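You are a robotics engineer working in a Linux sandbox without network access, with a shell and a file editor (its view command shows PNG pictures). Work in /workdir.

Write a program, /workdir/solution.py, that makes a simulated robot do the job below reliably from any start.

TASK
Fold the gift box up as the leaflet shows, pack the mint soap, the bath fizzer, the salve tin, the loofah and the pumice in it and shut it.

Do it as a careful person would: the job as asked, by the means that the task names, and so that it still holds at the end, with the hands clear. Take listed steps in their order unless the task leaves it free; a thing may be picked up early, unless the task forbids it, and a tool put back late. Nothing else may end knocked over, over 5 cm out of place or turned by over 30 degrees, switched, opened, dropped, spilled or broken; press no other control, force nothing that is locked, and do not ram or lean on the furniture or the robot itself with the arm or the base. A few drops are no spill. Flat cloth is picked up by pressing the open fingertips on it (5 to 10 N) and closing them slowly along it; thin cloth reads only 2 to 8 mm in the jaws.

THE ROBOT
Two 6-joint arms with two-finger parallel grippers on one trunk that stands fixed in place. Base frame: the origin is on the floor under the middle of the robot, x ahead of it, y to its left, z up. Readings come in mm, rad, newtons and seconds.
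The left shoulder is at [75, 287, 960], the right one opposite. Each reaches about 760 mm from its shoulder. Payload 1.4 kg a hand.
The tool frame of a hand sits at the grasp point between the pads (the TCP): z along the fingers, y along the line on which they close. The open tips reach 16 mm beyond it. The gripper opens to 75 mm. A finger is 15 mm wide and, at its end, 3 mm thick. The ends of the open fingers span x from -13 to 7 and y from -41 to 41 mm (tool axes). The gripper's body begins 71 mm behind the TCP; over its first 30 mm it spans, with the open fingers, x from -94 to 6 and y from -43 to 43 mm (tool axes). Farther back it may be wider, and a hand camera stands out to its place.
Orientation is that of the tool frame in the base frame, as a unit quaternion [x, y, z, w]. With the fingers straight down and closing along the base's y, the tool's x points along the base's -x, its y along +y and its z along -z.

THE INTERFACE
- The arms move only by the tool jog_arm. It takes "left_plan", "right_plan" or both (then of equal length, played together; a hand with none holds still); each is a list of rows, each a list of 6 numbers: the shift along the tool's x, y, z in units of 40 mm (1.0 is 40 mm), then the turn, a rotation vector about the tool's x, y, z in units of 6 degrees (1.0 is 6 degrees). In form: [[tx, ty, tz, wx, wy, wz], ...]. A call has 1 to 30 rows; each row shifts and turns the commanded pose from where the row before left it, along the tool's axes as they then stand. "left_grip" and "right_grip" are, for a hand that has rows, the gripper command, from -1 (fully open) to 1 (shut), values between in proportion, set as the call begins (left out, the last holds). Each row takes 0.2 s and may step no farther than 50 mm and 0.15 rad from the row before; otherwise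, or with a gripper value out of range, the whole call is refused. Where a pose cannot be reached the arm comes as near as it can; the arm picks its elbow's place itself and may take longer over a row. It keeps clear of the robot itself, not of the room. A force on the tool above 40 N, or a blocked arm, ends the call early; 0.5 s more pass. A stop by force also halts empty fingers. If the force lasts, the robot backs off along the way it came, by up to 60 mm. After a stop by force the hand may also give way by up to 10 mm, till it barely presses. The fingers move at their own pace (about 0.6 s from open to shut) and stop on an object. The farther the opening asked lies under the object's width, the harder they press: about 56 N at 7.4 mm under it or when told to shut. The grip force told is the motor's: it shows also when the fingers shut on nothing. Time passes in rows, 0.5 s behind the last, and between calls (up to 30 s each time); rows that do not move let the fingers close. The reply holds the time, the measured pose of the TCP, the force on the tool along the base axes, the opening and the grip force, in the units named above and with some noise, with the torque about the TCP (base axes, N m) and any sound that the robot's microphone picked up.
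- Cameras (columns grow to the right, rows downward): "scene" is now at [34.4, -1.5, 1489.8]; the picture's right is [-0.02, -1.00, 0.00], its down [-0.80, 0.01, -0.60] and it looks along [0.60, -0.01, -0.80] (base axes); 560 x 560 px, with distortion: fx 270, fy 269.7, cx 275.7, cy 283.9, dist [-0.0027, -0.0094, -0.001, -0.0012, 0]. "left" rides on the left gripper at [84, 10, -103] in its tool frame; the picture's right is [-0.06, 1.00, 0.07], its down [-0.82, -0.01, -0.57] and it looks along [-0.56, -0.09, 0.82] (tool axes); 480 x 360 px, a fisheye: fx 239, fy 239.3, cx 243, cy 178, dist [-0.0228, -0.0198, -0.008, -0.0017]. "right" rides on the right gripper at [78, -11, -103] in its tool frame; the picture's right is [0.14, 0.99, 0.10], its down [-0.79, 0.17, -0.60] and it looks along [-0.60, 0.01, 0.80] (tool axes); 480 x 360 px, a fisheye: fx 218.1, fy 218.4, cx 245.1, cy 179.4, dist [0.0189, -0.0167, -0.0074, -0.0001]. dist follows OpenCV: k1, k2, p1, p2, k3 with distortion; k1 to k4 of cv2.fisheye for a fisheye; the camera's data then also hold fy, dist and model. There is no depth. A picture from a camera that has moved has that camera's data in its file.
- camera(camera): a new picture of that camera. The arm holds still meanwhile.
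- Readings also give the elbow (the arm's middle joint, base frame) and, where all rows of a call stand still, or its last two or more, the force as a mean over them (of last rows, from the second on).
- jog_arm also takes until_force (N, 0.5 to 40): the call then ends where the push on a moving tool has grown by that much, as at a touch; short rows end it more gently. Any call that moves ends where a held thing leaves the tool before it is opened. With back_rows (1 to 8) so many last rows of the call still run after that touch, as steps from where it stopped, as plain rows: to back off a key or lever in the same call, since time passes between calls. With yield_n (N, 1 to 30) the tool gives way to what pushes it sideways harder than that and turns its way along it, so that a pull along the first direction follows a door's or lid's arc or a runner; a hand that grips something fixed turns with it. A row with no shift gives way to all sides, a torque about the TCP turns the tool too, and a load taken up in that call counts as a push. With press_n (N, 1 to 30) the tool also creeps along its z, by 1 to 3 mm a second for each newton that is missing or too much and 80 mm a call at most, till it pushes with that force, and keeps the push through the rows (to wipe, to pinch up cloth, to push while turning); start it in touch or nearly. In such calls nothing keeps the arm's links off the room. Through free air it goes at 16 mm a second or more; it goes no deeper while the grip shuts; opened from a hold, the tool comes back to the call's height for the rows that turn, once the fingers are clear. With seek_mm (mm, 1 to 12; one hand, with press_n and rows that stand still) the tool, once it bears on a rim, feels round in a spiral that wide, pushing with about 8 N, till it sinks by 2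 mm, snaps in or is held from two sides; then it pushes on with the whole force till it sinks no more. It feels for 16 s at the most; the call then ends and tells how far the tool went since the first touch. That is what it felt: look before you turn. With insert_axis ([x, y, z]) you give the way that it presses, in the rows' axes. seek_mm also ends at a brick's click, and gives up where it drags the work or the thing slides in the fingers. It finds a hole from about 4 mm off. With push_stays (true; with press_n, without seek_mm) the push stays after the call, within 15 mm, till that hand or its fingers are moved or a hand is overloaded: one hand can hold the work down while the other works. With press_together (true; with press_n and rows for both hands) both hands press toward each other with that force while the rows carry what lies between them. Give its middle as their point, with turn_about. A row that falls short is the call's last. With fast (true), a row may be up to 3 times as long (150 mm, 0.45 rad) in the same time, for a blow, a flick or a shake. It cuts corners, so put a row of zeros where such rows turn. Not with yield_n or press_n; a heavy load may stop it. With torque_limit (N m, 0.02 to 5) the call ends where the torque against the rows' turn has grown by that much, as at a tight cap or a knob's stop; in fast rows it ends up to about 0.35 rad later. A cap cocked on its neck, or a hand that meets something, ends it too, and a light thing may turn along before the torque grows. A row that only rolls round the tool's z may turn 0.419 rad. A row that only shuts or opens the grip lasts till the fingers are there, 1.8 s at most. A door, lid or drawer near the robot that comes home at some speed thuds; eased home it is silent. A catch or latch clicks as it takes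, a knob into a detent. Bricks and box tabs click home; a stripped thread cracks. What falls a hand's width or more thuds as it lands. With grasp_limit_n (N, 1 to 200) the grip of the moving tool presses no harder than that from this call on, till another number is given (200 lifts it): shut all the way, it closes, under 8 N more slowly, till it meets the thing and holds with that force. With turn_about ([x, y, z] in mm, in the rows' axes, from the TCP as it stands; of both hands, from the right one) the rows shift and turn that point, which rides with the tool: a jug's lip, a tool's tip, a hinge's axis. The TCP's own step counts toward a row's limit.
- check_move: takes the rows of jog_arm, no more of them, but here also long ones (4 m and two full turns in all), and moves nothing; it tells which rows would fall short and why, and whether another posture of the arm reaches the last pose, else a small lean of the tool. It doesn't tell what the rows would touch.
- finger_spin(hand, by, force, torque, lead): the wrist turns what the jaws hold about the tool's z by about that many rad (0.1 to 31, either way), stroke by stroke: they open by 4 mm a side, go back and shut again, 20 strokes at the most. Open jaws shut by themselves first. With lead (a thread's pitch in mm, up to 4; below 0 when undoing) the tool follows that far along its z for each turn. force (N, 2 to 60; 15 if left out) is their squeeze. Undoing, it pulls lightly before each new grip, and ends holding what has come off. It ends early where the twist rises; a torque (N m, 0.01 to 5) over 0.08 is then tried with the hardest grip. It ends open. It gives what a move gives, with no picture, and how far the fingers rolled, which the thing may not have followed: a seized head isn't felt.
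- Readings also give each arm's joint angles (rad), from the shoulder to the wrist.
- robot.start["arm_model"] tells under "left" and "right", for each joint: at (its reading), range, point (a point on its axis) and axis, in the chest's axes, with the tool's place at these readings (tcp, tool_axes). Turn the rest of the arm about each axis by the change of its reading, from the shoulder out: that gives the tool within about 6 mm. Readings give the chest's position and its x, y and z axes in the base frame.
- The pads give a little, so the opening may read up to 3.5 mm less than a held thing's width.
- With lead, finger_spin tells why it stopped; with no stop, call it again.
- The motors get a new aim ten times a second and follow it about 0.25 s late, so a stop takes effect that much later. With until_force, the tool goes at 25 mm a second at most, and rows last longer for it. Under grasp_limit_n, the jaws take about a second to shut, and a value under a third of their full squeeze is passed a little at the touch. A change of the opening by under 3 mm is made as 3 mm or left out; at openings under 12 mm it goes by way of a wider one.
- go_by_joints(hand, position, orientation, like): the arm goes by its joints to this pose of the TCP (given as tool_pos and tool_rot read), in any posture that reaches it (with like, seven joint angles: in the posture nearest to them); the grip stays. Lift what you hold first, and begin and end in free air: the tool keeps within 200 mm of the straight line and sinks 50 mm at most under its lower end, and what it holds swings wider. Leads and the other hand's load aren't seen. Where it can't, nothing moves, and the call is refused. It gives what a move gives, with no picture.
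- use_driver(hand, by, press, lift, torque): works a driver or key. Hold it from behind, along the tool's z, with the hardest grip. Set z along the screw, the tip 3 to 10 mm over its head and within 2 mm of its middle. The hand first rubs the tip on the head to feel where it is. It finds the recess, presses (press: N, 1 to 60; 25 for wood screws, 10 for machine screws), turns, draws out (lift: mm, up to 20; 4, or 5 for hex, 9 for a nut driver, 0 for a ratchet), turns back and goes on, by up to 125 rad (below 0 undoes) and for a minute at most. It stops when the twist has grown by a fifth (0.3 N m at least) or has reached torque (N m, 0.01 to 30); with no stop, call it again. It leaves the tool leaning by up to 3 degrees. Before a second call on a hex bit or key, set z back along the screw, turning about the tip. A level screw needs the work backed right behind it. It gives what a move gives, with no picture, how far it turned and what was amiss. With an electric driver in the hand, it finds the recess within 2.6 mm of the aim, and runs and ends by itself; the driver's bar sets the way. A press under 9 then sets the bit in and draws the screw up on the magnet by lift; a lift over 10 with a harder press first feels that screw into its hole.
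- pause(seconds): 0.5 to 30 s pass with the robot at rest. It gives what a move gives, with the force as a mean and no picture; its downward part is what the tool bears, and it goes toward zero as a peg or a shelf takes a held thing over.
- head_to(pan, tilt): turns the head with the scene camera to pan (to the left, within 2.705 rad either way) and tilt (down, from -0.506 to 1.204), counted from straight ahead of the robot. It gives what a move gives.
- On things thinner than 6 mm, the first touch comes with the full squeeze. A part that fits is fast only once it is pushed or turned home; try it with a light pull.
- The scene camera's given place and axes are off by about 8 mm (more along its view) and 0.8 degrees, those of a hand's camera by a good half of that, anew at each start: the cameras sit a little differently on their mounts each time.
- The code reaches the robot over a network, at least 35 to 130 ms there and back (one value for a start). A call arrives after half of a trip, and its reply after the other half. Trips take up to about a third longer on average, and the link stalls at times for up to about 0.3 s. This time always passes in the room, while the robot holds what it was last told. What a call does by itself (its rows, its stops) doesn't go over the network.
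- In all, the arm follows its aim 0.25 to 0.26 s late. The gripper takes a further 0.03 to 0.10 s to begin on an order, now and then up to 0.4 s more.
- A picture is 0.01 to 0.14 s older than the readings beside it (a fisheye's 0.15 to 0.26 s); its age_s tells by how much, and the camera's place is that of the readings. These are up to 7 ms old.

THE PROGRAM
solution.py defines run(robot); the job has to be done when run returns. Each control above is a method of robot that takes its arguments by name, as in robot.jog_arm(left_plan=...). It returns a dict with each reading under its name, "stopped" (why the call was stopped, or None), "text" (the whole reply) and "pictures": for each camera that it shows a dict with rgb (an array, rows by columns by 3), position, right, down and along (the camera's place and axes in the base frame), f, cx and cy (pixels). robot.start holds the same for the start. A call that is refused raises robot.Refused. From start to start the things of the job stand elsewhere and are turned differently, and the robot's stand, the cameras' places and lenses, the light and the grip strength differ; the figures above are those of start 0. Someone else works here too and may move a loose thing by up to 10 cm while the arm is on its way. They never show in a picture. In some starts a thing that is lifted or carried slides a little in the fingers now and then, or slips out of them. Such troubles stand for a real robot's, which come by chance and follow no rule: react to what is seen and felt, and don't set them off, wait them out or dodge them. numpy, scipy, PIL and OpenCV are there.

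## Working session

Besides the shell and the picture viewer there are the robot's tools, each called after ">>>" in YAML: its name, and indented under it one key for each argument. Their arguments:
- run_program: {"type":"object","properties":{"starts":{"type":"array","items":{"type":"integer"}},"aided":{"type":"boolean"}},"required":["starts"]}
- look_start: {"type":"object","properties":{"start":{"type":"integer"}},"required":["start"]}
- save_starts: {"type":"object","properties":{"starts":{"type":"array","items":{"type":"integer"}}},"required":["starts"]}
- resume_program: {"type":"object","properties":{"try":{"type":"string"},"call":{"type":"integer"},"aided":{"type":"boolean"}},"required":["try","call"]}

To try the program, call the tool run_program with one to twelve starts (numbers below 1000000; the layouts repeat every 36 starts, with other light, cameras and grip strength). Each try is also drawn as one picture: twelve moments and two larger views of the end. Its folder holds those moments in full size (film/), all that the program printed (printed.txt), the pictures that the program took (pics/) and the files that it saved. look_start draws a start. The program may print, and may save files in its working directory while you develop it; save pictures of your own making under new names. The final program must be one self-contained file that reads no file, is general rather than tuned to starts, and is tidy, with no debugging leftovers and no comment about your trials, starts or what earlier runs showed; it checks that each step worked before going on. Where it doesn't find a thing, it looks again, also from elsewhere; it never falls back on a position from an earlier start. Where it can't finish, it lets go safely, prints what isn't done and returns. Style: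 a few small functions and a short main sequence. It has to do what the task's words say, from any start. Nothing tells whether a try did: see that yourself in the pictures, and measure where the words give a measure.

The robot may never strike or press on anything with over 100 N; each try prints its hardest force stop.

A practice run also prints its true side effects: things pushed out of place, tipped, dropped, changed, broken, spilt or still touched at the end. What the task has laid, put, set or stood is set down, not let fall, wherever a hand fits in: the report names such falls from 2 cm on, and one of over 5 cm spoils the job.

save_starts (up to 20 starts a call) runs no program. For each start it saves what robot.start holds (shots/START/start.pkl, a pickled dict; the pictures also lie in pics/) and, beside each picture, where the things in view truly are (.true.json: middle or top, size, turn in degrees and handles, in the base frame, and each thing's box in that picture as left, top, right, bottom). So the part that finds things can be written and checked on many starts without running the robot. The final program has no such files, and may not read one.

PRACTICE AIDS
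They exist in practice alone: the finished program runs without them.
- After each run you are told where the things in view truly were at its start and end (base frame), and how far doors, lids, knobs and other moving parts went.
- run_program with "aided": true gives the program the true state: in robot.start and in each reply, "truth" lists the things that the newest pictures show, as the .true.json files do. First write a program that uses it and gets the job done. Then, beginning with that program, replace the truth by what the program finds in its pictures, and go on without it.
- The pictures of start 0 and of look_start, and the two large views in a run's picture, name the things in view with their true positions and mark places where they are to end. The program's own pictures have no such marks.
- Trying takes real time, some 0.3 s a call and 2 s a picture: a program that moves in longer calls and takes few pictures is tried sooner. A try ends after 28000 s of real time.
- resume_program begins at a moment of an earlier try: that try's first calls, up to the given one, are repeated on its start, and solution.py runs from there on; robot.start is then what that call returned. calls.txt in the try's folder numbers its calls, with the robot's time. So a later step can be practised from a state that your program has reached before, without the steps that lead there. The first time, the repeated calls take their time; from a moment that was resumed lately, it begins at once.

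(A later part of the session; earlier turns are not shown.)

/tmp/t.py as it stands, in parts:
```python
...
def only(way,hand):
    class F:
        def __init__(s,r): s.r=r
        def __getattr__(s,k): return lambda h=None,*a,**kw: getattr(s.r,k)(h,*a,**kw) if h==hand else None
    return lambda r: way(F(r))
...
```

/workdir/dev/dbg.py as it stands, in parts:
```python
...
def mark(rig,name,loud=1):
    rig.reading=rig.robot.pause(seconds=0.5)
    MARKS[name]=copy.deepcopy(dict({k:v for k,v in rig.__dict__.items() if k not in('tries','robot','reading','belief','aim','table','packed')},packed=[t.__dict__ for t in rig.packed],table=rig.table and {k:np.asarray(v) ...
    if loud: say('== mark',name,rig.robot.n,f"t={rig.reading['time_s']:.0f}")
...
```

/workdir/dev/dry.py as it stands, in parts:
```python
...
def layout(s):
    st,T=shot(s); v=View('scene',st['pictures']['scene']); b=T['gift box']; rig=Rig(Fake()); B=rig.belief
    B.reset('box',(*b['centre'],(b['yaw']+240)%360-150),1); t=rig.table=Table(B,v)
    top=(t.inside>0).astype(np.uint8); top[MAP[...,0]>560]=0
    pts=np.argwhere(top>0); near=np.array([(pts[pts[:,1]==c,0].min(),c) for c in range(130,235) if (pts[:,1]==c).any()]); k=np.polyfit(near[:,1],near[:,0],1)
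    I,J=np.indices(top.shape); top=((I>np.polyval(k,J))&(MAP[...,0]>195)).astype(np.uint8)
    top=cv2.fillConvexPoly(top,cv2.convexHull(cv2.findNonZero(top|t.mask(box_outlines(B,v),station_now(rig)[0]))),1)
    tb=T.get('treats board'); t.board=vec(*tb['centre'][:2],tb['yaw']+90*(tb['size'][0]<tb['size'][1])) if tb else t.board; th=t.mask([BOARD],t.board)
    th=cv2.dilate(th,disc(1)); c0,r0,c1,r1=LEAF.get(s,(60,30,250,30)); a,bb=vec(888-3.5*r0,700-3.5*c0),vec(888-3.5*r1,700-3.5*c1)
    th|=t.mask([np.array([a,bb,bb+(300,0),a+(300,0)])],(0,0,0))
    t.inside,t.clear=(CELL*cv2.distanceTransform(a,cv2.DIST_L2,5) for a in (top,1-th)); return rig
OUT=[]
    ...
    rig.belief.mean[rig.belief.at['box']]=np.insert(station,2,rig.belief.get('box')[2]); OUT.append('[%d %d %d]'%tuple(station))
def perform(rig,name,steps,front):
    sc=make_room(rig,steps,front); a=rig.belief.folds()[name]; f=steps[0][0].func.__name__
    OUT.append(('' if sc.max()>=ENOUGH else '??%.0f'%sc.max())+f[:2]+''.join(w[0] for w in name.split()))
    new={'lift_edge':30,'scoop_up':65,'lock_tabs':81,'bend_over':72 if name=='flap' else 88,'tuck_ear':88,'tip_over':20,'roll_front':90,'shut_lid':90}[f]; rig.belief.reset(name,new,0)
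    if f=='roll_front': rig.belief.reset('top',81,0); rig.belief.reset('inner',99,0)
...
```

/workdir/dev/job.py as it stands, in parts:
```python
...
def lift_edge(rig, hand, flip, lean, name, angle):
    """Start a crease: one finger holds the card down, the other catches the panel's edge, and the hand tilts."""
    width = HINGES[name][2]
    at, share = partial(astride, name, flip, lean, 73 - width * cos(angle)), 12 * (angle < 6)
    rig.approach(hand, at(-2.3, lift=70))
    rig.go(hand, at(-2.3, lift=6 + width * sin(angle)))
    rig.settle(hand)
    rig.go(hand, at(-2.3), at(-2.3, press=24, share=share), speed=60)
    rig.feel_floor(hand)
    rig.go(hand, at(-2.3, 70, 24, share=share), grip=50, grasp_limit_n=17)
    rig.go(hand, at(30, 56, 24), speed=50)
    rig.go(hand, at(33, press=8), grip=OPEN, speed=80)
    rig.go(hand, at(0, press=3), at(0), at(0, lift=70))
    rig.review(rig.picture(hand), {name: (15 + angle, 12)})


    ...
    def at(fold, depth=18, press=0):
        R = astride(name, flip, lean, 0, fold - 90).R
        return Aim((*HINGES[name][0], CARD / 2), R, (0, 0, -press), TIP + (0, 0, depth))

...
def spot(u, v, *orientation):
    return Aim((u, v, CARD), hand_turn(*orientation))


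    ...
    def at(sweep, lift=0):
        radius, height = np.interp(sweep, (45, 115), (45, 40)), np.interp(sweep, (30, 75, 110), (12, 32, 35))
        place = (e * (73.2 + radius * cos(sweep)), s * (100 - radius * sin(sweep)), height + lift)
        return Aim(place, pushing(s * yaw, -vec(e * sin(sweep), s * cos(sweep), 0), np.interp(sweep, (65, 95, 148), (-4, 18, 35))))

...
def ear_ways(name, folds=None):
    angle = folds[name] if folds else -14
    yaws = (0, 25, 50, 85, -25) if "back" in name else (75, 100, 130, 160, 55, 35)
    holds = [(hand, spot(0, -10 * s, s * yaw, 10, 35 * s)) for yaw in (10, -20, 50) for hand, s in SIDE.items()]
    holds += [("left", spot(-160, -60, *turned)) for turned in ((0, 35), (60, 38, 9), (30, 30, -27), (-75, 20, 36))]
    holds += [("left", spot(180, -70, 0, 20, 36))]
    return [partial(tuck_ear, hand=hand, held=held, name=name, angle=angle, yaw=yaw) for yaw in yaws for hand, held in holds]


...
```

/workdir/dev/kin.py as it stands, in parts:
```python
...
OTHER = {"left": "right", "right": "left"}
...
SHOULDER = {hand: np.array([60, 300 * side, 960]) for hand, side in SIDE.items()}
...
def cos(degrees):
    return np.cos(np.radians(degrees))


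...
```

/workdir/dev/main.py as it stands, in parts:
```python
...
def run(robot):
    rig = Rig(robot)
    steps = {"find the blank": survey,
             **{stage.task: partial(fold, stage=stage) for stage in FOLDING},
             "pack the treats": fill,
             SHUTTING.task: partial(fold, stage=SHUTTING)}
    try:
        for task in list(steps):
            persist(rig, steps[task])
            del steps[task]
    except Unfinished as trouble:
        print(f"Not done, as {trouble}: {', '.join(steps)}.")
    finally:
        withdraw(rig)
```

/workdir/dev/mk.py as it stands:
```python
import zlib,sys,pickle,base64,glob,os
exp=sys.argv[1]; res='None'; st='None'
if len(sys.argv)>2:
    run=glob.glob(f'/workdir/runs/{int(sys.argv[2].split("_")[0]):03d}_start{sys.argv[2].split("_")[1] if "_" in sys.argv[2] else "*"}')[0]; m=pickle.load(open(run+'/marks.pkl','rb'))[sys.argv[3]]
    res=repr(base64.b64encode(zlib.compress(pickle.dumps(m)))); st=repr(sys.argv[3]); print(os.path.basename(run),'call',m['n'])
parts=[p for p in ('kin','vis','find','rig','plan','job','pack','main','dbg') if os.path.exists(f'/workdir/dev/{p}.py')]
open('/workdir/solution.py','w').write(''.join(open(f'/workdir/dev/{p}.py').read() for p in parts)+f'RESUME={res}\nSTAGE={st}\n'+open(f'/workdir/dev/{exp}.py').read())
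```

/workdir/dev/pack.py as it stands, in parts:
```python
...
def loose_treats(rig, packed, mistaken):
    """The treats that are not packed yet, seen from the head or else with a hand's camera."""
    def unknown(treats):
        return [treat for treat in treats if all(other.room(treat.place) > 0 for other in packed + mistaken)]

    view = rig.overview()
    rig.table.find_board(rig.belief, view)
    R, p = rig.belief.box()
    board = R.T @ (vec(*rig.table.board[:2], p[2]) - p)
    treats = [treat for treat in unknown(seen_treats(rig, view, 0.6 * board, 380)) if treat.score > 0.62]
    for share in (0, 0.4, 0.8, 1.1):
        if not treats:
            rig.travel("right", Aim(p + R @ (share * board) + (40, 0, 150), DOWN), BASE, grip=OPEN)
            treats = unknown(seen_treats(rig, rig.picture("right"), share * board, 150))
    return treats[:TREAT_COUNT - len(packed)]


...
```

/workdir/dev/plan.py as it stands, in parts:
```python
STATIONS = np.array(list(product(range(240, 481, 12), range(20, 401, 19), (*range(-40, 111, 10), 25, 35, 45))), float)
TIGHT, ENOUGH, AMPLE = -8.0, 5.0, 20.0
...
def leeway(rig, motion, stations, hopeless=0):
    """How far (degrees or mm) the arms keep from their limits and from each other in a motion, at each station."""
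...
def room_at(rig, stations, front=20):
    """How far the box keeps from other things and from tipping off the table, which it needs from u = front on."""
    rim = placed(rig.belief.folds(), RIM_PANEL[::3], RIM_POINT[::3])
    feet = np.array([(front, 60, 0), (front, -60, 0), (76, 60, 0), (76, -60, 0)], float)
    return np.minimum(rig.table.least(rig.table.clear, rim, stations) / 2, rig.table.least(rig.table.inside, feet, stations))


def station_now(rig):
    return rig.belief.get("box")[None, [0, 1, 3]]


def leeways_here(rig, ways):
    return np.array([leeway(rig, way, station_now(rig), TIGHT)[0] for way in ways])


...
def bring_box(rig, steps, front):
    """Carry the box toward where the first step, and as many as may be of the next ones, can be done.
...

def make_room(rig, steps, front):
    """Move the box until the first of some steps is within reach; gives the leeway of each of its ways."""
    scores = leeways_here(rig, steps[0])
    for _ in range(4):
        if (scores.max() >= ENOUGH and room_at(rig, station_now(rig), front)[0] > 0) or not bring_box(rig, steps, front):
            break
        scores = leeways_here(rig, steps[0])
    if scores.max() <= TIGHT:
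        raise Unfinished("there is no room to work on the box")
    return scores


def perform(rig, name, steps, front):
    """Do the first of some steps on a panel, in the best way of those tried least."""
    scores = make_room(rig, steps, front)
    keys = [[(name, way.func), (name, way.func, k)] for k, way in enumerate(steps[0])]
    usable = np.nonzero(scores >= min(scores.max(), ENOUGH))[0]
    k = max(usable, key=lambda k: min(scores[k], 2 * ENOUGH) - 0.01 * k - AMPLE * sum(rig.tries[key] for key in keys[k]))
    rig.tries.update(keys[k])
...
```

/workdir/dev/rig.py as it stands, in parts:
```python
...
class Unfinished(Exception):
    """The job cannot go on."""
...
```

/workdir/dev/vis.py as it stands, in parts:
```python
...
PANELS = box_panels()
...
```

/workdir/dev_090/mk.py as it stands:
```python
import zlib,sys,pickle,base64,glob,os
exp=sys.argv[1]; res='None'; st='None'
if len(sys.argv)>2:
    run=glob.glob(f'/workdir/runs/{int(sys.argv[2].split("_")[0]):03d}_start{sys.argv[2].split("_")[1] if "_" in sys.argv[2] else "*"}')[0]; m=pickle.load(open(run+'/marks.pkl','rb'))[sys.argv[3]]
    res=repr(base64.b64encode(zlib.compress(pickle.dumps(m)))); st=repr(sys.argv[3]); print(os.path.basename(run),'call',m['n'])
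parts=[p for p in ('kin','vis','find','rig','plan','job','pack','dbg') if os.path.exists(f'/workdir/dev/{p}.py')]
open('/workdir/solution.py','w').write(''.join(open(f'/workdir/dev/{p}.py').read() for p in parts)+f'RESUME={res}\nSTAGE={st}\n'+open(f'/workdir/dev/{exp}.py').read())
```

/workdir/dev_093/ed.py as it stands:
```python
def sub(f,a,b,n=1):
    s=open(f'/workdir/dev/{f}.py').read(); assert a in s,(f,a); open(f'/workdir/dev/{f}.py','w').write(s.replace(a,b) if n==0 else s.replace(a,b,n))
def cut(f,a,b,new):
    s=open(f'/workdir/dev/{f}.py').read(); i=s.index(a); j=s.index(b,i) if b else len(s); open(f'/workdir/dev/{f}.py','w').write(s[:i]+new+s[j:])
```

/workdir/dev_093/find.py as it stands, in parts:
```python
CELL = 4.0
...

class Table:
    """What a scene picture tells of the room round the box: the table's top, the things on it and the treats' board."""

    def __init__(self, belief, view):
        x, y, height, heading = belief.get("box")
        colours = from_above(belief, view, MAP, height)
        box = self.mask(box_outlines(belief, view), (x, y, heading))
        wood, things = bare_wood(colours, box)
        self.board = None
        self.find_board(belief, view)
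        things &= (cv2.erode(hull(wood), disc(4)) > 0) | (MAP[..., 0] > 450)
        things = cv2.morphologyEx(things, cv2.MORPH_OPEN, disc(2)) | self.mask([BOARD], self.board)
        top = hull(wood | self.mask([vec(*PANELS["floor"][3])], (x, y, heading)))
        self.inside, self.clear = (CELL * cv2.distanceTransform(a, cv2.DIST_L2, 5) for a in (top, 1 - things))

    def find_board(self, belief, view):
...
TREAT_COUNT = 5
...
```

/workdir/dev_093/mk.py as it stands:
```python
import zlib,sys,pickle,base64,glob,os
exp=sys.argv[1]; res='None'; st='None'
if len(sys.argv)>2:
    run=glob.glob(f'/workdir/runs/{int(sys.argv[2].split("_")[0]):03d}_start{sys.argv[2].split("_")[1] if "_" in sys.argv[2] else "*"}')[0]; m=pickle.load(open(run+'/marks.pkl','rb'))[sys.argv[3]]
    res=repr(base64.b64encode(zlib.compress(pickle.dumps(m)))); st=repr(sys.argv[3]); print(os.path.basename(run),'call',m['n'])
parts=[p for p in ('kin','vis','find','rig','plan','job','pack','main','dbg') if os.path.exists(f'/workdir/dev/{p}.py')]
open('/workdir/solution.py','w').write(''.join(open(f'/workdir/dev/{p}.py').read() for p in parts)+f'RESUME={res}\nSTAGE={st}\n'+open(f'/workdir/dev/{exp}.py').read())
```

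View /tmp/a.png

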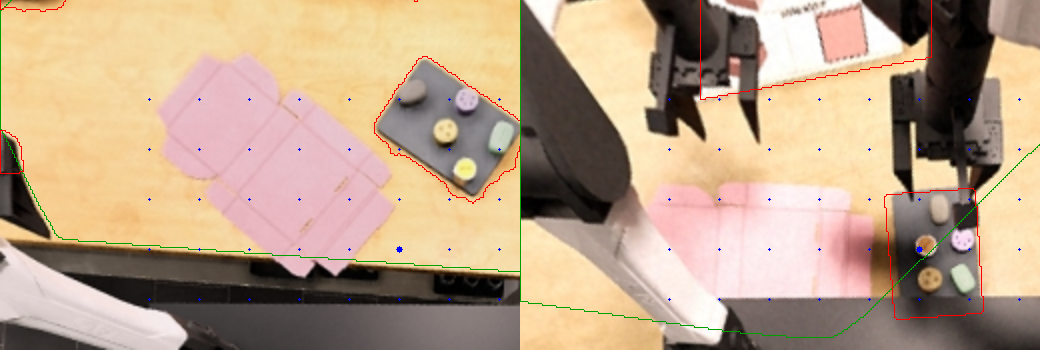

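```bash
cd /workdir && cat > /tmp/t4.py <<'E'
exec(open('/tmp/t.py').read().split("st=STATIONS")[0])
import time
st=STATIONS[room_at(rig,STATIONS,-20)>4]; rng=np.random.default_rng(int(sys.argv[1]))
for hand,yaws in (('left',((35,50,65),(-25,0,15,85))[int(sys.argv[1])]),('right',((35,50,65,85),(-25,0,15))[int(sys.argv[1])])):
  for yaw in yaws:
    w=partial(tuck_ear,hand=hand,name='right back ear',angle=-14,yaw=yaw); l=leeway(rig,only(partial(w,held=spot(0,0)),hand),st); s2=st[l>6]
    if not len(s2): print(hand,yaw,'none'); continue
    s2=s2[np.argsort(np.linalg.norm(s2[:,:2]-SHOULDER[OTHER[hand]][:2],axis=1))][:80]
    def f(h):
        l=leeway(rig,partial(w,held=spot(*h)),s2,-40); return l.max(),s2[l.argmax()]
    out=[]
    for h0,ulim in (((-45,-40,80,27,-10),(-45,0)),((-160,-40,60,27,0),(-170,-110))):
        h=np.array(h0,float); best=f(h); t=time.time()
        while time.time()-t<25:
            g=np.round(h+rng.normal(size=5)*(10,15,20,6,8)*rng.choice([.3,1,2])); g[0]=np.clip(g[0],*ulim); g[1]=np.clip(g[1],-55 if ulim[1]==0 else -75,60)
            if np.hypot(*g[3:])<40:
                r=f(g)
                if r[0]>best[0]: best,h=r,g
        out.append((round(best[0]),h.astype(int).tolist(),best[1].astype(int).tolist()))
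    print(hand,yaw,len(s2),out,flush=True)
E
export OMP_NUM_THREADS=1; python3 /tmp/t4.py 0 & python3 /tmp/t4.py 1; wait
```

```text
left -25 64 [(-14, [-15, -31, 92, 29, -23], [324, 305, -10]), (-40, [-167, -68, 0, 12, 33], [396, 324, -40])]
left 35 80 [(8, [-37, -55, 113, 18, -30], [372, 305, 0]), (3, [-110, -42, 128, 34, -21], [408, 286, -20])]
left 0 80 [(-3, [-34, -14, 69, 28, -16], [324, 248, 0]), (-40, [-170, -75, 14, 14, -18], [336, 305, 10])]
left 50 80 [(9, [-42, -55, 111, 28, -22], [384, 286, -20]), (7, [-110, -57, 102, 39, 4], [420, 286, -30])]
left 15 80 [(-2, [-45, -23, 84, 27, -22], [348, 305, 10]), (-2, [-110, -61, 111, 37, -13], [420, 286, -30])]
left 65 80 [(9, [-38, -55, 109, 34, -19], [372, 305, -20]), (6, [-110, -67, 139, 37, -15], [420, 305, -30])]
right 35 none
right 50 none
right 65 none
right 85 none
left 85 80 [(9, [-34, -55, 103, 37, -14], [360, 305, -20]), (-1, [-110, -34, 210, 4, -39], [408, 305, -30])]
right -25 none
right 0 none
right 15 none
```

```bash
cd /workdir && cp -r dev dev_097 && python3 - <<'E'
exec(open('dev/ed.py').read())
sub('job','''    holds += [("left", spot(180, -70, 0, 20, 36))]''','''    holds += [("left", spot(180, -70, 0, 20, 36)), ("left", spot(-36, -49, 108, 31, -19))]''')
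sub('job','''    at, share = partial(astride, name, flip, lean, 73 - width * cos(angle)), 12 * (angle < 6)
''','''    at, (share, press) = partial(astride, name, flip, lean, 73 - width * cos(angle)), (12, 24) if angle < 6 else (0, 19)
''')
sub('job','at(-2.3), at(-2.3, press=24, share=share), speed=60)','at(-2.3), at(-2.3, press=press, share=share), speed=50)')
sub('job','at(-2.3, 70, 24, share=share)','at(-2.3, 70, press, share=share)')
sub('job','at(30, 56, 24)','at(30, 56, press)')
sub('find','''        self.inside, self.clear = (CELL * cv2.distanceTransform(a, cv2.DIST_L2, 5) for a in (top, 1 - things))
''','''        self.inside, self.clear = depth_in(top), depth_in(1 - things) - depth_in(things)
''')
sub('find','''class Table:''','''def depth_in(mask):
    return CELL * cv2.distanceTransform(mask, cv2.DIST_L2, 5)


class Table:''')
cut('plan','def make_room','def perform','''def make_room(rig, steps, front):
    """Move the box until the first of some steps is within reach, if need be close up to other things.

    Gives the leeway of each of that step's ways.
    """
    scores = leeways_here(rig, steps[0])
    for closer in (0, 10, 10):
        rig.table.clear += closer
        for _ in range(4):
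            if (scores.max() >= ENOUGH and room_at(rig, station_now(rig), front)[0] > 0) or not bring_box(rig, steps, front):
                break
            scores = leeways_here(rig, steps[0])
        if scores.max() > TIGHT:
            return scores
    raise Unfinished("there is no room to work on the box")


''')
sub('pack','''    return treats[:TREAT_COUNT - len(packed)]''','''    outside = [treat for treat in treats if (abs(treat.place[:2]) > PANELS["floor"][3][1]).any()]
    return (outside or treats)[:TREAT_COUNT - len(packed)]''')
sub('main','except Unfinished as trouble','except (Unfinished, robot.Refused) as trouble')
sub('dbg','np.asarray(v).clip(-999,255).astype(np.uint8)','np.asarray(v).clip(-120,127).astype(np.int8)')
sub('dry','t.inside,t.clear=(CELL*cv2.distanceTransform(a,cv2.DIST_L2,5) for a in (top,1-th))','t.inside,t.clear=depth_in(top),depth_in(1-th)-depth_in(th)')
E
OMP_NUM_THREADS=1 python3 dev/dry.py 5 9; python3 dev/mk.py e1
```

```text
5 [274 275 87] lirs scrs [240 286 0] [300 381 -40] lils scls bels [264 191 0] bers tulbe [276 286 50] turbe [300 305 100] turfe [264 191 0] [300 343 -40] tulfe [240 381 10] [324 400 50] tif [240 210 30] [324 210 35] rof lilw sclw [240 286 45] lirw belw scrw berw lif scf bef tib [336 210 90] shl 51s
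9 [431 202 49] lils scls lirs [360 248 -10] bels scrs bers tulfe tulbe [348 305 -10] turbe [420 153 10] turfe tif rof [288 305 -10] lirw lilw scrw berw [360 229 80] sclw [312 305 10] belw [348 96 70] lif scf bef tib [360 77 80] shl 35s
carries [13, 8] time 51
```

>>> run_program:
  starts: [5,9,4,16,18,19]
  aided: true

```text
start 5: the program ran to its end; ended at 1260 s after 745 calls; force stops 1, the hardest at 46 N; side effects: none; picture: runs/098_start5/film.png
truly, at the start (base frame, mm): gift box middle [275.0, 277.0, 739.0], turned -4.0 degrees; mint soap middle [224.0, -80.0, 756.0], turned 29.0 degrees; gift box inside top [275.0, 279.0, 740.0], turned -4.0 degrees; bath fizzer middle [299.0, -80.0, 757.0], turned 23.0 degrees; salve tin middle [287.0, -11.0, 756.0], turned -37.0 degrees; loofah middle [221.0, -18.0, 759.0]; pumice middle [358.0, -37.0, 757.0], turned 7.0 degrees; gift box right side middle [396.0, 270.0, 739.0], turned to 0.0 degrees (shut 90.0, open 0.0); gift box right back ear middle [402.0, 370.0, 739.0], turned to 0.0 degrees (shut 90.0, open 0.0); treats board middle [290.0, -31.0, 742.0], turned 94.0 degrees; gift box right front ear middle [389.0, 167.0, 739.0], turned to -0.0 degrees (shut 90.0, open 0.0); gift box back wall middle [281.0, 378.0, 739.0], turned to -0.0 degrees (shut 90.0, open 0.0); gift box front wall middle [269.0, 176.0, 739.0], turned to -0.0 degrees (shut 90.0, open 0.0); gift box wall top middle [267.0, 148.0, 739.0], turned to -0.0 degrees (shut 90.0, open 0.0); gift box inner wall middle [265.0, 121.0, 739.0], turned to -0.0 degrees (shut 90.0, open 0.0); gift box right lid wing middle [398.0, 470.0, 739.0], turned to 0.0 degrees (shut 90.0, open 0.0)
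truly, at the end (base frame, mm): gift box middle [322.0, 213.0, 739.0], turned -57.0 degrees; mint soap middle [224.0, -80.0, 756.0], turned 29.0 degrees; gift box inside top [324.0, 214.0, 740.0], turned -57.0 degrees; bath fizzer middle [299.0, -80.0, 757.0], turned 23.0 degrees; salve tin middle [287.0, -11.0, 756.0], turned -37.0 degrees; loofah middle [221.0, -18.0, 759.0]; pumice middle [358.0, -37.0, 757.0], turned 7.0 degrees; gift box left lid wing middle [428.0, 416.0, 739.0], turned to 0.2 degrees (shut 90.0, open 0.0); gift box left back ear middle [346.0, 311.0, 763.0], turned to 87.7 degrees (shut 90.0, open 0.0); gift box left side middle [269.0, 293.0, 763.0], turned to 90.3 degrees (shut 90.0, open 0.0); gift box left front ear middle [222.0, 227.0, 763.0], turned to 84.4 degrees (shut 90.0, open 0.0); gift box back wall middle [407.0, 269.0, 739.0], turned to -0.1 degrees (shut 90.0, open 0.0); gift box lid middle [487.0, 322.0, 739.0], turned to 0.0 degrees (shut 90.0, open 0.0); gift box lid flap middle [563.0, 372.0, 739.0], turned to 0.0 degrees (shut 90.0, open 0.0); gift box right back ear middle [422.0, 194.0, 765.0], turned to 90.4 degrees (shut 90.0, open 0.0)
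truly, parts that move: gift box right side turns from 90 (shut) to 0 (open) degrees: 0 at the start, 0 to 152.2 on the way, 86 at the end; gift box right back ear turns from 90 (shut) to 0 (open) degrees: 0 at the start, -45 to 160.8 on the way, 90.4 at the end; gift box right front ear turns from 90 (shut) to 0 (open) degrees: -0 at the start, -44.5 to 164.1 on the way, 90.1 at the end; gift box back wall turns from 90 (shut) to 0 (open) degrees: -0 at the start, -1.4 to 1 on the way, -0.1 at the end; gift box front wall turns from 90 (shut) to 0 (open) degrees: -0 at the start, -0.6 to 37.3 on the way, 7.3 at the end; gift box wall top turns from 90 (shut) to 0 (open) degrees: -0 at the start, -1.7 to 6 on the way, 1.3 at the end; gift box inner wall turns from 90 (shut) to 0 (open) degrees: -0 at the start, -1.9 to 4.8 on the way, 1.3 at the end; gift box right lid wing turns from 90 (shut) to 0 (open) degrees: 0 at the start, 0 to 0.3 on the way, 0.3 at the end

start 9: the program ran to its end; ended at 1320 s after 860 calls; force stops 0; side effects: none; picture: runs/098_start9/film.png
truly, at the start (base frame, mm): gift box middle [430.0, 212.0, 750.0], turned -40.0 degrees; mint soap middle [507.0, -187.0, 767.0], turned -19.0 degrees; gift box inside top [431.0, 213.0, 751.0], turned -40.0 degrees; bath fizzer middle [577.0, -120.0, 768.0], turned 41.0 degrees; salve tin middle [442.0, -118.0, 768.0], turned 93.0 degrees; loofah middle [516.0, -80.0, 769.0]; pumice middle [594.0, -14.0, 769.0], turned -69.0 degrees; gift box wall top middle [346.0, 113.0, 750.0], turned to -0.0 degrees (shut 90.0, open 0.0); gift box inner wall middle [329.0, 92.0, 750.0], turned to -0.0 degrees (shut 90.0, open 0.0); gift box front wall middle [364.0, 134.0,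 750.0], turned to -0.0 degrees (shut 90.0, open 0.0); gift box left front ear middle [271.0, 212.0, 750.0], turned to -0.0 degrees (shut 90.0, open 0.0); gift box left side middle [337.0, 290.0, 750.0], turned to 0.0 degrees (shut 90.0, open 0.0); gift box right front ear middle [456.0, 55.0, 750.0], turned to -0.0 degrees (shut 90.0, open 0.0); gift box right side middle [522.0, 133.0, 750.0], turned to 0.0 degrees (shut 90.0, open 0.0); gift box back wall middle [495.0, 289.0, 750.0], turned to -0.0 degrees (shut 90.0, open 0.0); gift box left back ear middle [402.0, 367.0, 750.0], turned to 0.0 degrees (shut 90.0, open 0.0)
truly, at the end (base frame, mm): gift box middle [369.0, 86.0, 750.0], turned -11.0 degrees; gift box inside top [369.0, 87.0, 751.0], turned -11.0 degrees; bath fizzer middle [359.0, 54.0, 762.0], turned -60.0 degrees; pumice middle [428.0, 109.0, 763.0], turned -105.0 degrees
truly, parts that move: gift box wall top turns from 90 (shut) to 0 (open) degrees: -0 at the start, -0 to 98 on the way, 82.1 at the end; gift box inner wall turns from 90 (shut) to 0 (open) degrees: -0 at the start, -0 to 109.5 on the way, 97 at the end; gift box front wall turns from 90 (shut) to 0 (open) degrees: -0 at the start, -0.6 to 90.2 on the way, 89.5 at the end; gift box left front ear turns from 90 (shut) to 0 (open) degrees: -0 at the start, -30.6 to 145.9 on the way, 89.6 at the end; gift box left side turns from 90 (shut) to 0 (open) degrees: 0 at the start, 0 to 148.8 on the way, 91.4 at the end; gift box right front ear turns from 90 (shut) to 0 (open) degrees: -0 at the start, -27.8 to 155.7 on the way, 89.6 at the end; gift box right side turns from 90 (shut) to 0 (open) degrees: 0 at the start, 0 to 147.9 on the way, 89.9 at the end; gift box back wall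 turns from 90 (shut) to 0 (open) degrees: -0 at the start, -1.3 to 88 on the way, 87.6 at the end

start 4: the program ran to its end; ended at 1340 s after 852 calls; force stops 0; side effects: none; picture: runs/098_start4/film.png
truly, at the start (base frame, mm): gift box middle [402.0, 112.0, 734.0], turned -85.0 degrees; mint soap middle [329.0, -206.0, 751.0], turned 18.0 degrees; gift box inside top [403.0, 112.0, 735.0], turned -85.0 degrees; bath fizzer middle [431.0, -239.0, 753.0], turned -47.0 degrees; salve tin middle [373.0, -111.0, 752.0], turned -178.0 degrees; loofah middle [464.0, -149.0, 754.0]; pumice middle [510.0, -245.0, 751.0], turned 14.0 degrees; treats board middle [430.0, -203.0, 737.0], turned 66.0 degrees; gift box inner wall middle [246.0, 98.0, 734.0], turned to -0.0 degrees (shut 90.0, open 0.0); gift box wall top middle [273.0, 100.0, 734.0], turned to -0.0 degrees (shut 90.0, open 0.0); gift box front wall middle [301.0, 103.0, 734.0], turned to -0.0 degrees (shut 90.0, open 0.0); gift box right front ear middle [311.0, -18.0, 734.0], turned to -0.0 degrees (shut 90.0, open 0.0); gift box left front ear middle [289.0, 223.0, 734.0], turned to -0.0 degrees (shut 90.0, open 0.0); gift box right side middle [413.0, -9.0, 734.0], turned to 0.0 degrees (shut 90.0, open 0.0); gift box left side middle [391.0, 232.0, 734.0], turned to 0.0 degrees (shut 90.0, open 0.0); gift box back wall middle [503.0, 121.0, 734.0], turned to -0.0 degrees (shut 90.0, open 0.0)
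truly, at the end (base frame, mm): gift box middle [346.0, 61.0, 734.0], turned -12.0 degrees; gift box inside top [346.0, 63.0, 735.0], turned -12.0 degrees; treats board middle [430.0, -203.0, 737.0], turned 66.0 degrees
truly, parts that move: gift box inner wall turns from 90 (shut) to 0 (open) degrees: -0 at the start, -0 to 110.1 on the way, 97.3 at the end; gift box wall top turns from 90 (shut) to 0 (open) degrees: -0 at the start, -0.2 to 97.7 on the way, 81.8 at the end; gift box front wall turns from 90 (shut) to 0 (open) degrees: -0 at the start, -0.5 to 90 on the way, 89.5 at the end; gift box right front ear turns from 90 (shut) to 0 (open) degrees: -0 at the start, -29.2 to 153.8 on the way, 89.6 at the end; gift box left front ear turns from 90 (shut) to 0 (open) degrees: -0 at the start, -27.9 to 150.7 on the way, 89.6 at the end; gift box right side turns from 90 (shut) to 0 (open) degrees: 0 at the start, 0 to 148.5 on the way, 91.3 at the end; gift box left side turns from 90 (shut) to 0 (open) degrees: 0 at the start, 0 to 148.2 on the way, 91 at the end; gift box back wall turns from 90 (shut) to 0 (open) degrees: -0 at the start, -2.1 to 90.2 on the way, 83.6 at the end

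start 16: the program ran to its end; ended at 1459 s after 898 calls; force stops 1, the hardest at 137 N; side effects: none; picture: runs/098_start16/film.png
truly, at the start (base frame, mm): gift box middle [471.0, 174.0, 740.0], turned -79.0 degrees; mint soap middle [560.0, -179.0, 758.0], turned 65.0 degrees; gift box inside top [472.0, 174.0, 742.0], turned -79.0 degrees; bath fizzer middle [543.0, -244.0, 758.0], turned -9.0 degrees; salve tin middle [509.0, -142.0, 758.0], turned -109.0 degrees; loofah middle [458.0, -236.0, 759.0]; pumice middle [424.0, -159.0, 758.0], turned -116.0 degrees; treats board middle [489.0, -188.0, 743.0], turned -98.0 degrees; gift box inner wall middle [317.0, 143.0, 740.0], turned to -0.0 degrees (shut 90.0, open 0.0); gift box wall top middle [344.0, 148.0, 740.0], turned to -0.0 degrees (shut 90.0, open 0.0); gift box front wall middle [371.0, 154.0, 740.0], turned to -0.0 degrees (shut 90.0, open 0.0); gift box right front ear middle [394.0, 35.0, 740.0], turned to -0.0 degrees (shut 90.0, open 0.0); gift box left front ear middle [346.0, 272.0, 740.0], turned to -0.0 degrees (shut 90.0, open 0.0); gift box right side middle [495.0, 55.0, 740.0], turned to 0.0 degrees (shut 90.0, open 0.0); gift box left side middle [447.0, 293.0, 740.0], turned to 0.0 degrees (shut 90.0, open 0.0); gift box back wall middle [570.0, 194.0, 740.0], turned to -0.0 degrees (shut 90.0, open 0.0)
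truly, at the end (base frame, mm): gift box middle [356.0, 91.0, 740.0], turned -11.0 degrees; mint soap middle [299.0, 66.0, 753.0], turned -13.0 degrees; gift box inside top [356.0, 93.0, 742.0], turned -11.0 degrees; bath fizzer middle [407.0, 118.0, 753.0], turned 70.0 degrees; salve tin middle [350.0, 128.0, 752.0], turned -133.0 degrees; loofah middle [306.0, 124.0, 753.0]; pumice middle [397.0, 60.0, 752.0], turned -35.0 degrees; treats board middle [489.0, -188.0, 743.0], turned -98.0 degrees; gift box left back ear middle [304.0, 177.0, 764.0], turned to 89.5 degrees (shut 90.0, open 0.0); gift box back wall middle [371.0, 167.0, 765.0], turned to 87.6 degrees (shut 90.0, open 0.0)
truly, parts that move: gift box inner wall turns from 90 (shut) to 0 (open) degrees: -0 at the start, -0.9 to 105.4 on the way, 96.6 at the end; gift box wall top turns from 90 (shut) to 0 (open) degrees: -0 at the start, -1 to 98.3 on the way, 82.5 at the end; gift box front wall turns from 90 (shut) to 0 (open) degrees: -0 at the start, -0 to 90.8 on the way, 89.5 at the end; gift box right front ear turns from 90 (shut) to 0 (open) degrees: -0 at the start, -29.1 to 157.5 on the way, 89.6 at the end; gift box left front ear turns from 90 (shut) to 0 (open) degrees: -0 at the start, -28 to 154.3 on the way, 89.6 at the end; gift box right side turns from 90 (shut) to 0 (open) degrees: 0 at the start, 0 to 148.5 on the way, 90.7 at the end; gift box left side turns from 90 (shut) to 0 (open) degrees: 0 at the start, 0 to 148.2 on the way, 91.5 at the end; gift box back wall turns from 90 (shut) to 0 (open) degrees: -0 at the start, -1.4 to 87.6 on the way, 87.6 at the end

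start 18: the program ran to its end; ended at 1133 s after 684 calls; force stops 1, the hardest at 40 N; side effects: none; picture: runs/098_start18/film.png
truly, at the start (base frame, mm): gift box middle [401.0, 311.0, 748.0], turned -125.0 degrees; mint soap middle [336.0, -1.0, 765.0], turned -83.0 degrees; gift box inside top [402.0, 311.0, 749.0], turned -125.0 degrees; bath fizzer middle [389.0, 20.0, 767.0], turned -86.0 degrees; salve tin middle [357.0, -60.0, 765.0], turned 70.0 degrees; loofah middle [443.0, -18.0, 768.0]; pumice middle [410.0, -130.0, 766.0], turned 82.0 degrees; gift box right side middle [331.0, 212.0, 748.0], turned to 0.0 degrees (shut 90.0, open 0.0); gift box right front ear middle [247.0, 271.0, 748.0], turned to -0.0 degrees (shut 90.0, open 0.0); gift box front wall middle [317.0, 369.0, 748.0], turned to -0.0 degrees (shut 90.0, open 0.0); gift box wall top middle [295.0, 385.0, 748.0], turned to -0.0 degrees (shut 90.0, open 0.0); gift box right back ear middle [414.0, 155.0, 748.0], turned to 0.0 degrees (shut 90.0, open 0.0); gift box inner wall middle [272.0, 401.0, 748.0], turned to -0.0 degrees (shut 90.0, open 0.0); gift box back wall middle [484.0, 254.0, 748.0], turned to -0.0 degrees (shut 90.0, open 0.0); gift box left side middle [470.0, 411.0, 748.0], turned to 0.0 degrees (shut 90.0, open 0.0); gift box left front ear middle [386.0, 469.0, 748.0], turned to -0.0 degrees (shut 90.0, open 0.0)
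truly, at the end (base frame, mm): gift box middle [486.0, 273.0, 748.0], turned -58.0 degrees; mint soap middle [336.0, -1.0, 765.0], turned -83.0 degrees; gift box inside top [488.0, 274.0, 749.0], turned -58.0 degrees; bath fizzer middle [389.0, 20.0, 767.0], turned -86.0 degrees; salve tin middle [357.0, -60.0, 765.0], turned 70.0 degrees; loofah middle [443.0, -18.0, 768.0]; pumice middle [410.0, -130.0, 766.0], turned 82.0 degrees; gift box left side middle [435.0, 355.0, 772.0], turned to 88.9 degrees (shut 90.0, open 0.0); gift box left front ear middle [389.0, 292.0, 773.0], turned to 90.7 degrees (shut 90.0, open 0.0); gift box left back ear middle [516.0, 374.0, 773.0], turned to 78.6 degrees (shut 90.0, open 0.0); gift box inner wall middle [383.0, 208.0, 813.0], turned to 1.4 degrees (shut 90.0, open 0.0); gift box wall top middle [394.0, 215.0, 789.0], turned to 9.2 degrees (shut 90.0, open 0.0); gift box left lid wing middle [598.0, 473.0, 748.0], turned to 0.6 degrees (shut 90.0, open 0.0); gift box front wall middle [408.0, 224.0, 767.0], turned to 51.4 degrees (shut 90.0, open 0.0); gift box back wall middle [572.0, 326.0, 748.0], turned to -0.0 degrees (shut 90.0, open 0.0)
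truly, parts that move: gift box right side turns from 90 (shut) to 0 (open) degrees: 0 at the start, 0 to 147.8 on the way, 81.9 at the end; gift box right front ear turns from 90 (shut) to 0 (open) degrees: -0 at the start, -27.8 to 156 on the way, 88.7 at the end; gift box front wall turns from 90 (shut) to 0 (open) degrees: -0 at the start, -0 to 91.3 on the way, 51.4 at the end; gift box wall top turns from 90 (shut) to 0 (open) degrees: -0 at the start, -0.2 to 23 on the way, 9.2 at the end; gift box right back ear turns from 90 (shut) to 0 (open) degrees: 0 at the start, -27.8 to 163 on the way, 91.6 at the end; gift box inner wall turns from 90 (shut) to 0 (open) degrees: -0 at the start, -3.4 to 14.6 on the way, 1.4 at the end; gift box back wall turns from 90 (shut) to 0 (open) degrees: -0 at the start, -1.5 to 7.1 on the way, -0 at the end; gift box left side turns from 90 (shut) to 0 (open) degrees: 0 at the start, 0 to 149.8 on the way, 88.9 at the end

start 19: the program ran to its end; ended at 1316 s after 824 calls; force stops 0; side effects: none; picture: runs/098_start19/film.png
truly, at the start (base frame, mm): gift box middle [388.0, 107.0, 740.0], turned -82.0 degrees; mint soap middle [375.0, -126.0, 757.0], turned 70.0 degrees; gift box inside top [390.0, 108.0, 742.0], turned -82.0 degrees; bath fizzer middle [414.0, -217.0, 758.0], turned 163.0 degrees; salve tin middle [453.0, -112.0, 757.0], turned 141.0 degrees; loofah middle [473.0, -195.0, 759.0]; pumice middle [452.0, -270.0, 758.0], turned -110.0 degrees; gift box wall top middle [260.0, 89.0, 740.0], turned to -0.0 degrees (shut 90.0, open 0.0); gift box front wall middle [288.0, 93.0, 740.0], turned to -0.0 degrees (shut 90.0, open 0.0); gift box inner wall middle [233.0, 85.0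, 740.0], turned to -0.0 degrees (shut 90.0, open 0.0); gift box right front ear middle [304.0, -27.0, 740.0], turned to -0.0 degrees (shut 90.0, open 0.0); gift box right side middle [406.0, -13.0, 740.0], turned to 0.0 degrees (shut 90.0, open 0.0); gift box left front ear middle [270.0, 213.0, 740.0], turned to -0.0 degrees (shut 90.0, open 0.0); gift box left side middle [371.0, 227.0, 740.0], turned to 0.0 degrees (shut 90.0, open 0.0); treats board middle [440.0, -213.0, 743.0], turned 11.0 degrees; gift box back wall middle [488.0, 122.0, 740.0], turned to -0.0 degrees (shut 90.0, open 0.0)
truly, at the end (base frame, mm): gift box middle [357.0, 81.0, 740.0], turned -13.0 degrees; mint soap middle [302.0, 66.0, 752.0], turned 17.0 degrees; gift box inside top [358.0, 82.0, 742.0], turned -13.0 degrees; bath fizzer middle [381.0, 107.0, 753.0], turned 107.0 degrees; salve tin middle [356.0, 60.0, 752.0], turned 136.0 degrees; loofah middle [309.0, 126.0, 753.0]; pumice middle [406.0, 46.0, 752.0], turned 136.0 degrees; treats board middle [440.0, -213.0, 743.0], turned 11.0 degrees; gift box left back ear middle [307.0, 167.0, 764.0], turned to 89.5 degrees (shut 90.0, open 0.0)
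truly, parts that move: gift box wall top turns from 90 (shut) to 0 (open) degrees: -0 at the start, -0.2 to 97.2 on the way, 82.5 at the end; gift box front wall turns from 90 (shut) to 0 (open) degrees: -0 at the start, -0.6 to 89.9 on the way, 89.5 at the end; gift box inner wall turns from 90 (shut) to 0 (open) degrees: -0 at the start, -0 to 108.2 on the way, 96.6 at the end; gift box right front ear turns from 90 (shut) to 0 (open) degrees: -0 at the start, -27.8 to 159.4 on the way, 89.6 at the end; gift box right side turns from 90 (shut) to 0 (open) degrees: 0 at the start, 0 to 148 on the way, 89.9 at the end; gift box left front ear turns from 90 (shut) to 0 (open) degrees: -0 at the start, -32.7 to 152.4 on the way, 89.6 at the end; gift box left side turns from 90 (shut) to 0 (open) degrees: 0 at the start, 0 to 149.3 on the way, 91.5 at the end; gift box back wall turns from 90 (shut) to 0 (open) degrees: -0 at the start, -1.3 to 87.9 on the way, 87.9 at the end
```

```bash
cd /workdir && dev/L 6
```

```text
##### 098_start16 
box [470 174 739 12]  ls=18 ls=28 ls=64
81 carry ll [372 210 -10] >  ls=88 rs=17 rs=27 rs=66 rs=88 lfe=88 lbe=92 [408 153 10]
253 tuck R rfe 55 > rs=89 rfe=91 
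276 carry ll [348 172 -30] <s#52:58> >  rbe=95 [432 172 -20]
334 tip L front > front=24 
353 roll R 33 
RECOVER the fingers missed <s#65:11> front=42/26 ls=85/89 lbe=86/98  [480 172 0]
404 roll R 22 !! 423 row 3 (R hand): the force on the tool passed its limit at 
RECOVER stopped in row 3 (R h front=50/27 rs=83/90 rfe=85/90 
432 roll R 33 ~~ 463 click, click > front=90 top=81 inner=98 lfe=90 rs=89 rfe=90 
473 carry ll [288 286 0] >  lw=18 lw=34 lw=65 lw=93 rw=24 rw=38 rw=65 rw=93
645 lift L flap > flap=21 ERR [-7 2 0 1] 
663 carry ll [348 210 80] >  flap=66
700 tip L back > back=23 == pack 719 t=1166  [348 96 80]pumi mint loof bath salv 
867 shut L !884 > back=88 lid=94/90 flap=85 == end 898 t=1458 
##### 098_start18 
box [401 314 746 -35] 
27 lift L ls <l#8:56> > ls=18 
45 lift L 12 ls <l#12:54> > ls=25 
62 scoop L ls <l#14:59> <l#15:34> > ls=66/70  ls=89
101 lift L rs <l#21:57> > rs=16 
118 lift L rs <l#23:59> > rs=24/30  rs=64 rs=88
174 tuck L lfe 75 <l#34:59> > lfe=91  [444 267 -30] rfe=89 [336 362 35] rbe=93 lbe=94 [408 248 10]
318 tip L front > front=22 
336 roll R 33 <l#60:54> 
RECOVER the box is not where it w 
346 roll R 33 <r#63:58> 
RECOVER the fingers missed front=40 top=3  [432 229 10]
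397 roll R 33 <l#68:54> 
RECOVER the box is not where it w 
407 roll R 33 
RECOVER the fingers missed <s#72:28> top=9/0 lbe=90/104 rs=84/90 
440 carry ll [252 305 -20] > front=49/41 
458 carry ll [408 248 -10] > front=44/41 
476 roll R 33 <l#79:57> <r#80:50> 
RECOVER the box is not where it w front=44/13 top=9/50 inner=1/50 ls=72/90 lbe=94/104 
495 roll R 33 <l#82:37> <r#83:49> 
RECOVER the fingers missed front=45/19 lbe=76/104 
528 carry ll [432 229 0] <l#85:36> > inner=1/54 ls=90 
546 roll R 33 <l#88:49> 
RECOVER the box is not where it w 
556 roll R 33 <l#90:53> <r#91:56> !! 575 row 3 (R hand): the force on the tool passed its limit at 
RECOVER stopped in row 3 (R h front=48/43 top=9/45 
584 carry ll [432 229 10] > inner=1/57 
602 roll R 33 
RECOVER the fingers missed front=51/39  [432 229 10]
652 roll R 33 <l#102:58> 
RECOVER the fingers missed lbe=79/104 
END the card does not stay folded 
##### 098_start19 
box [388 110 740 9]  ls=17 ls=26 ls=64 rs=16 rs=24/30
119 carry ll [324 229 -20] > rs=24  ls=89
154 carry ll [348 172 -20] >  rs=65 rs=88 lfe=87 lbe=90 [276 362 100] rbe=89 rfe=91
320 tip L front > front=18  [372 191 40]
356 roll R 22 ~~ 386 click, click > front=90 top=82 inner=97 rfe=90 
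397 carry ll [240 210 -40] >  lw=16 lw=29 lw=65 lw=93 rw=20 rw=33 rw=64 rw=92 flap=22/26
582 carry ll [360 96 70] >  flap=66 flap=72
639 tip L back > back=22 == pack 657 t=1043  [348 96 80]pumi mint loof bath 
776 take R [-189 -132 9] lean0 salv [4 1 8] put [-25 -4] [1 -1 4] tilt26 
793 shut L !810 > back=88 lid=94 flap=86 == end 824 t=1316 
##### 098_start4 
box [401 113 733 5]  ls=18 ls=28 ls=63 rs=16/20 rs=26
119 carry ll [360 229 -10] >  rs=66 ls=88 rs=88 lfe=86 lbe=90 [276 324 80] rbe=91
281 tuck L rfe 100 <r#50:54> 
RECOVER the box is not where it w 
291 tuck L rfe 100 <r#52:59> > rfe=88  [360 172 35]
332 tip L front > front=20 
351 roll R 22 ~~ 381 click, click > front=90 top=82 inner=97 lfe=90 
392 carry ll [288 248 0] >  lw=17 lw=32 lw=65 lw=93 rw=17 rw=32
519 carry lr [240 210 50] >  rw=65 rw=93
574 lift L flap > flap=23/28 rs=90  flap=67
613 tip L back > 
631 tip L back > 
649 tip L back > back=5 
667 tip L back > back=22 == pack 685 t=1062  [348 77 80]mint pumi loof bath salv 
821 shut L !838 > back=84/88 lid=95 flap=85 == end 852 t=1340 
##### 098_start5 <r#5:33> 
box [275 276 738 87]  rs=16 rs=26/30
62 scoop L rs !! 72 row 7 (L hand): the force on the tool passed its limit at 4 
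RECOVER stopped in row 7 (L ha rs=54/28 
79 scoop L 12 rs <l#16:58> > rs=63 
100 carry lr [288 324 60] >  rs=90 [240 362 10]
152 carry lr [300 362 -40] >  ls=18 ls=26 ls=68 ls=91/87
243 tuck L lfe 100 > ls=91 lfe=85/92  lbe=88 [264 191 0] [288 362 100] rbe=92 rfe=94
370 tip L front > front=18  [324 210 35]
407 roll R 33 !! 418 R OOR the arm would meet the robot's body; short by 11 
RECOVER the fingers missed front=11/55 rfe=91  [324 210 35]
457 roll R 33 <r#78:51> 
RECOVER the box is not where it w 
476 roll R 33 <r#81:53> !! 487 R OOR the arm would meet the robot's body; short by 9. 
RECOVER the fingers missed  [324 210 35]
526 roll R 33 <r#87:52> 
RECOVER the box is not where it w 
545 roll R 33 <r#90:53> !! 556 R OOR the arm would meet the robot's body; short by 11 
RECOVER the fingers missed 
578 roll R 33 <r#93:51> 
RECOVER the fingers missed 
611 roll R 33 <r#96:53> !! 622 R OOR the arm would meet the robot's body; short by 7. 
RECOVER the fingers missed rs=86/93 
644 roll R 33 <r#99:52> !! 655 R OOR the arm would meet the robot's body; short by 7. 
RECOVER the fingers missed front=7/54  [324 210 35]
694 roll R 33 <r#105:52> 
RECOVER the box is not where it w 
713 roll R 33 <r#108:51> 
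RECOVER the fingers missed 
END the card does not stay folded 
##### 098_start9 
box [430 211 748 50]  ls=18 ls=29 ls=63
80 carry ll [348 267 -10] >  rs=18/22
115 bend L ls > ls=88 rs=18  rs=28/32 rs=64 rs=88
189 tuck L lfe 100 <l#36:55> 
RECOVER the box is not where it w 
207 tuck L lfe 100 <l#39:55> > lfe=83  lbe=90 [336 324 0]
271 tuck L rbe 85 > rs=84/88 rbe=93  [432 153 25]
311 tuck R rfe 75 > rs=88 rfe=89/84 
334 tip L front > front=20 
352 roll R 10 ~~ 382 click, click > front=90 top=81 inner=98 lfe=90 rfe=90 
392 carry ll [288 248 0] >  lw=15 lw=30 lw=64 lw=93
485 carry lr [324 96 60] >  rw=23
520 carry ll [408 134 110] >  rw=68 rw=93 flap=22 flap=65 [432 229 70]
632 tip L back > back=22 == pack 651 t=978  [360 96 80]mint loof salv 
747 take R [-86 -252 9] lean38 pumi [12 13 10] 
764 take R [-44 -278 2] lean39 pumi [-12 19 17] pumi bath 
828 shut L !846 > back=88 lid=95 flap=85 == end 860 t=1320 
```

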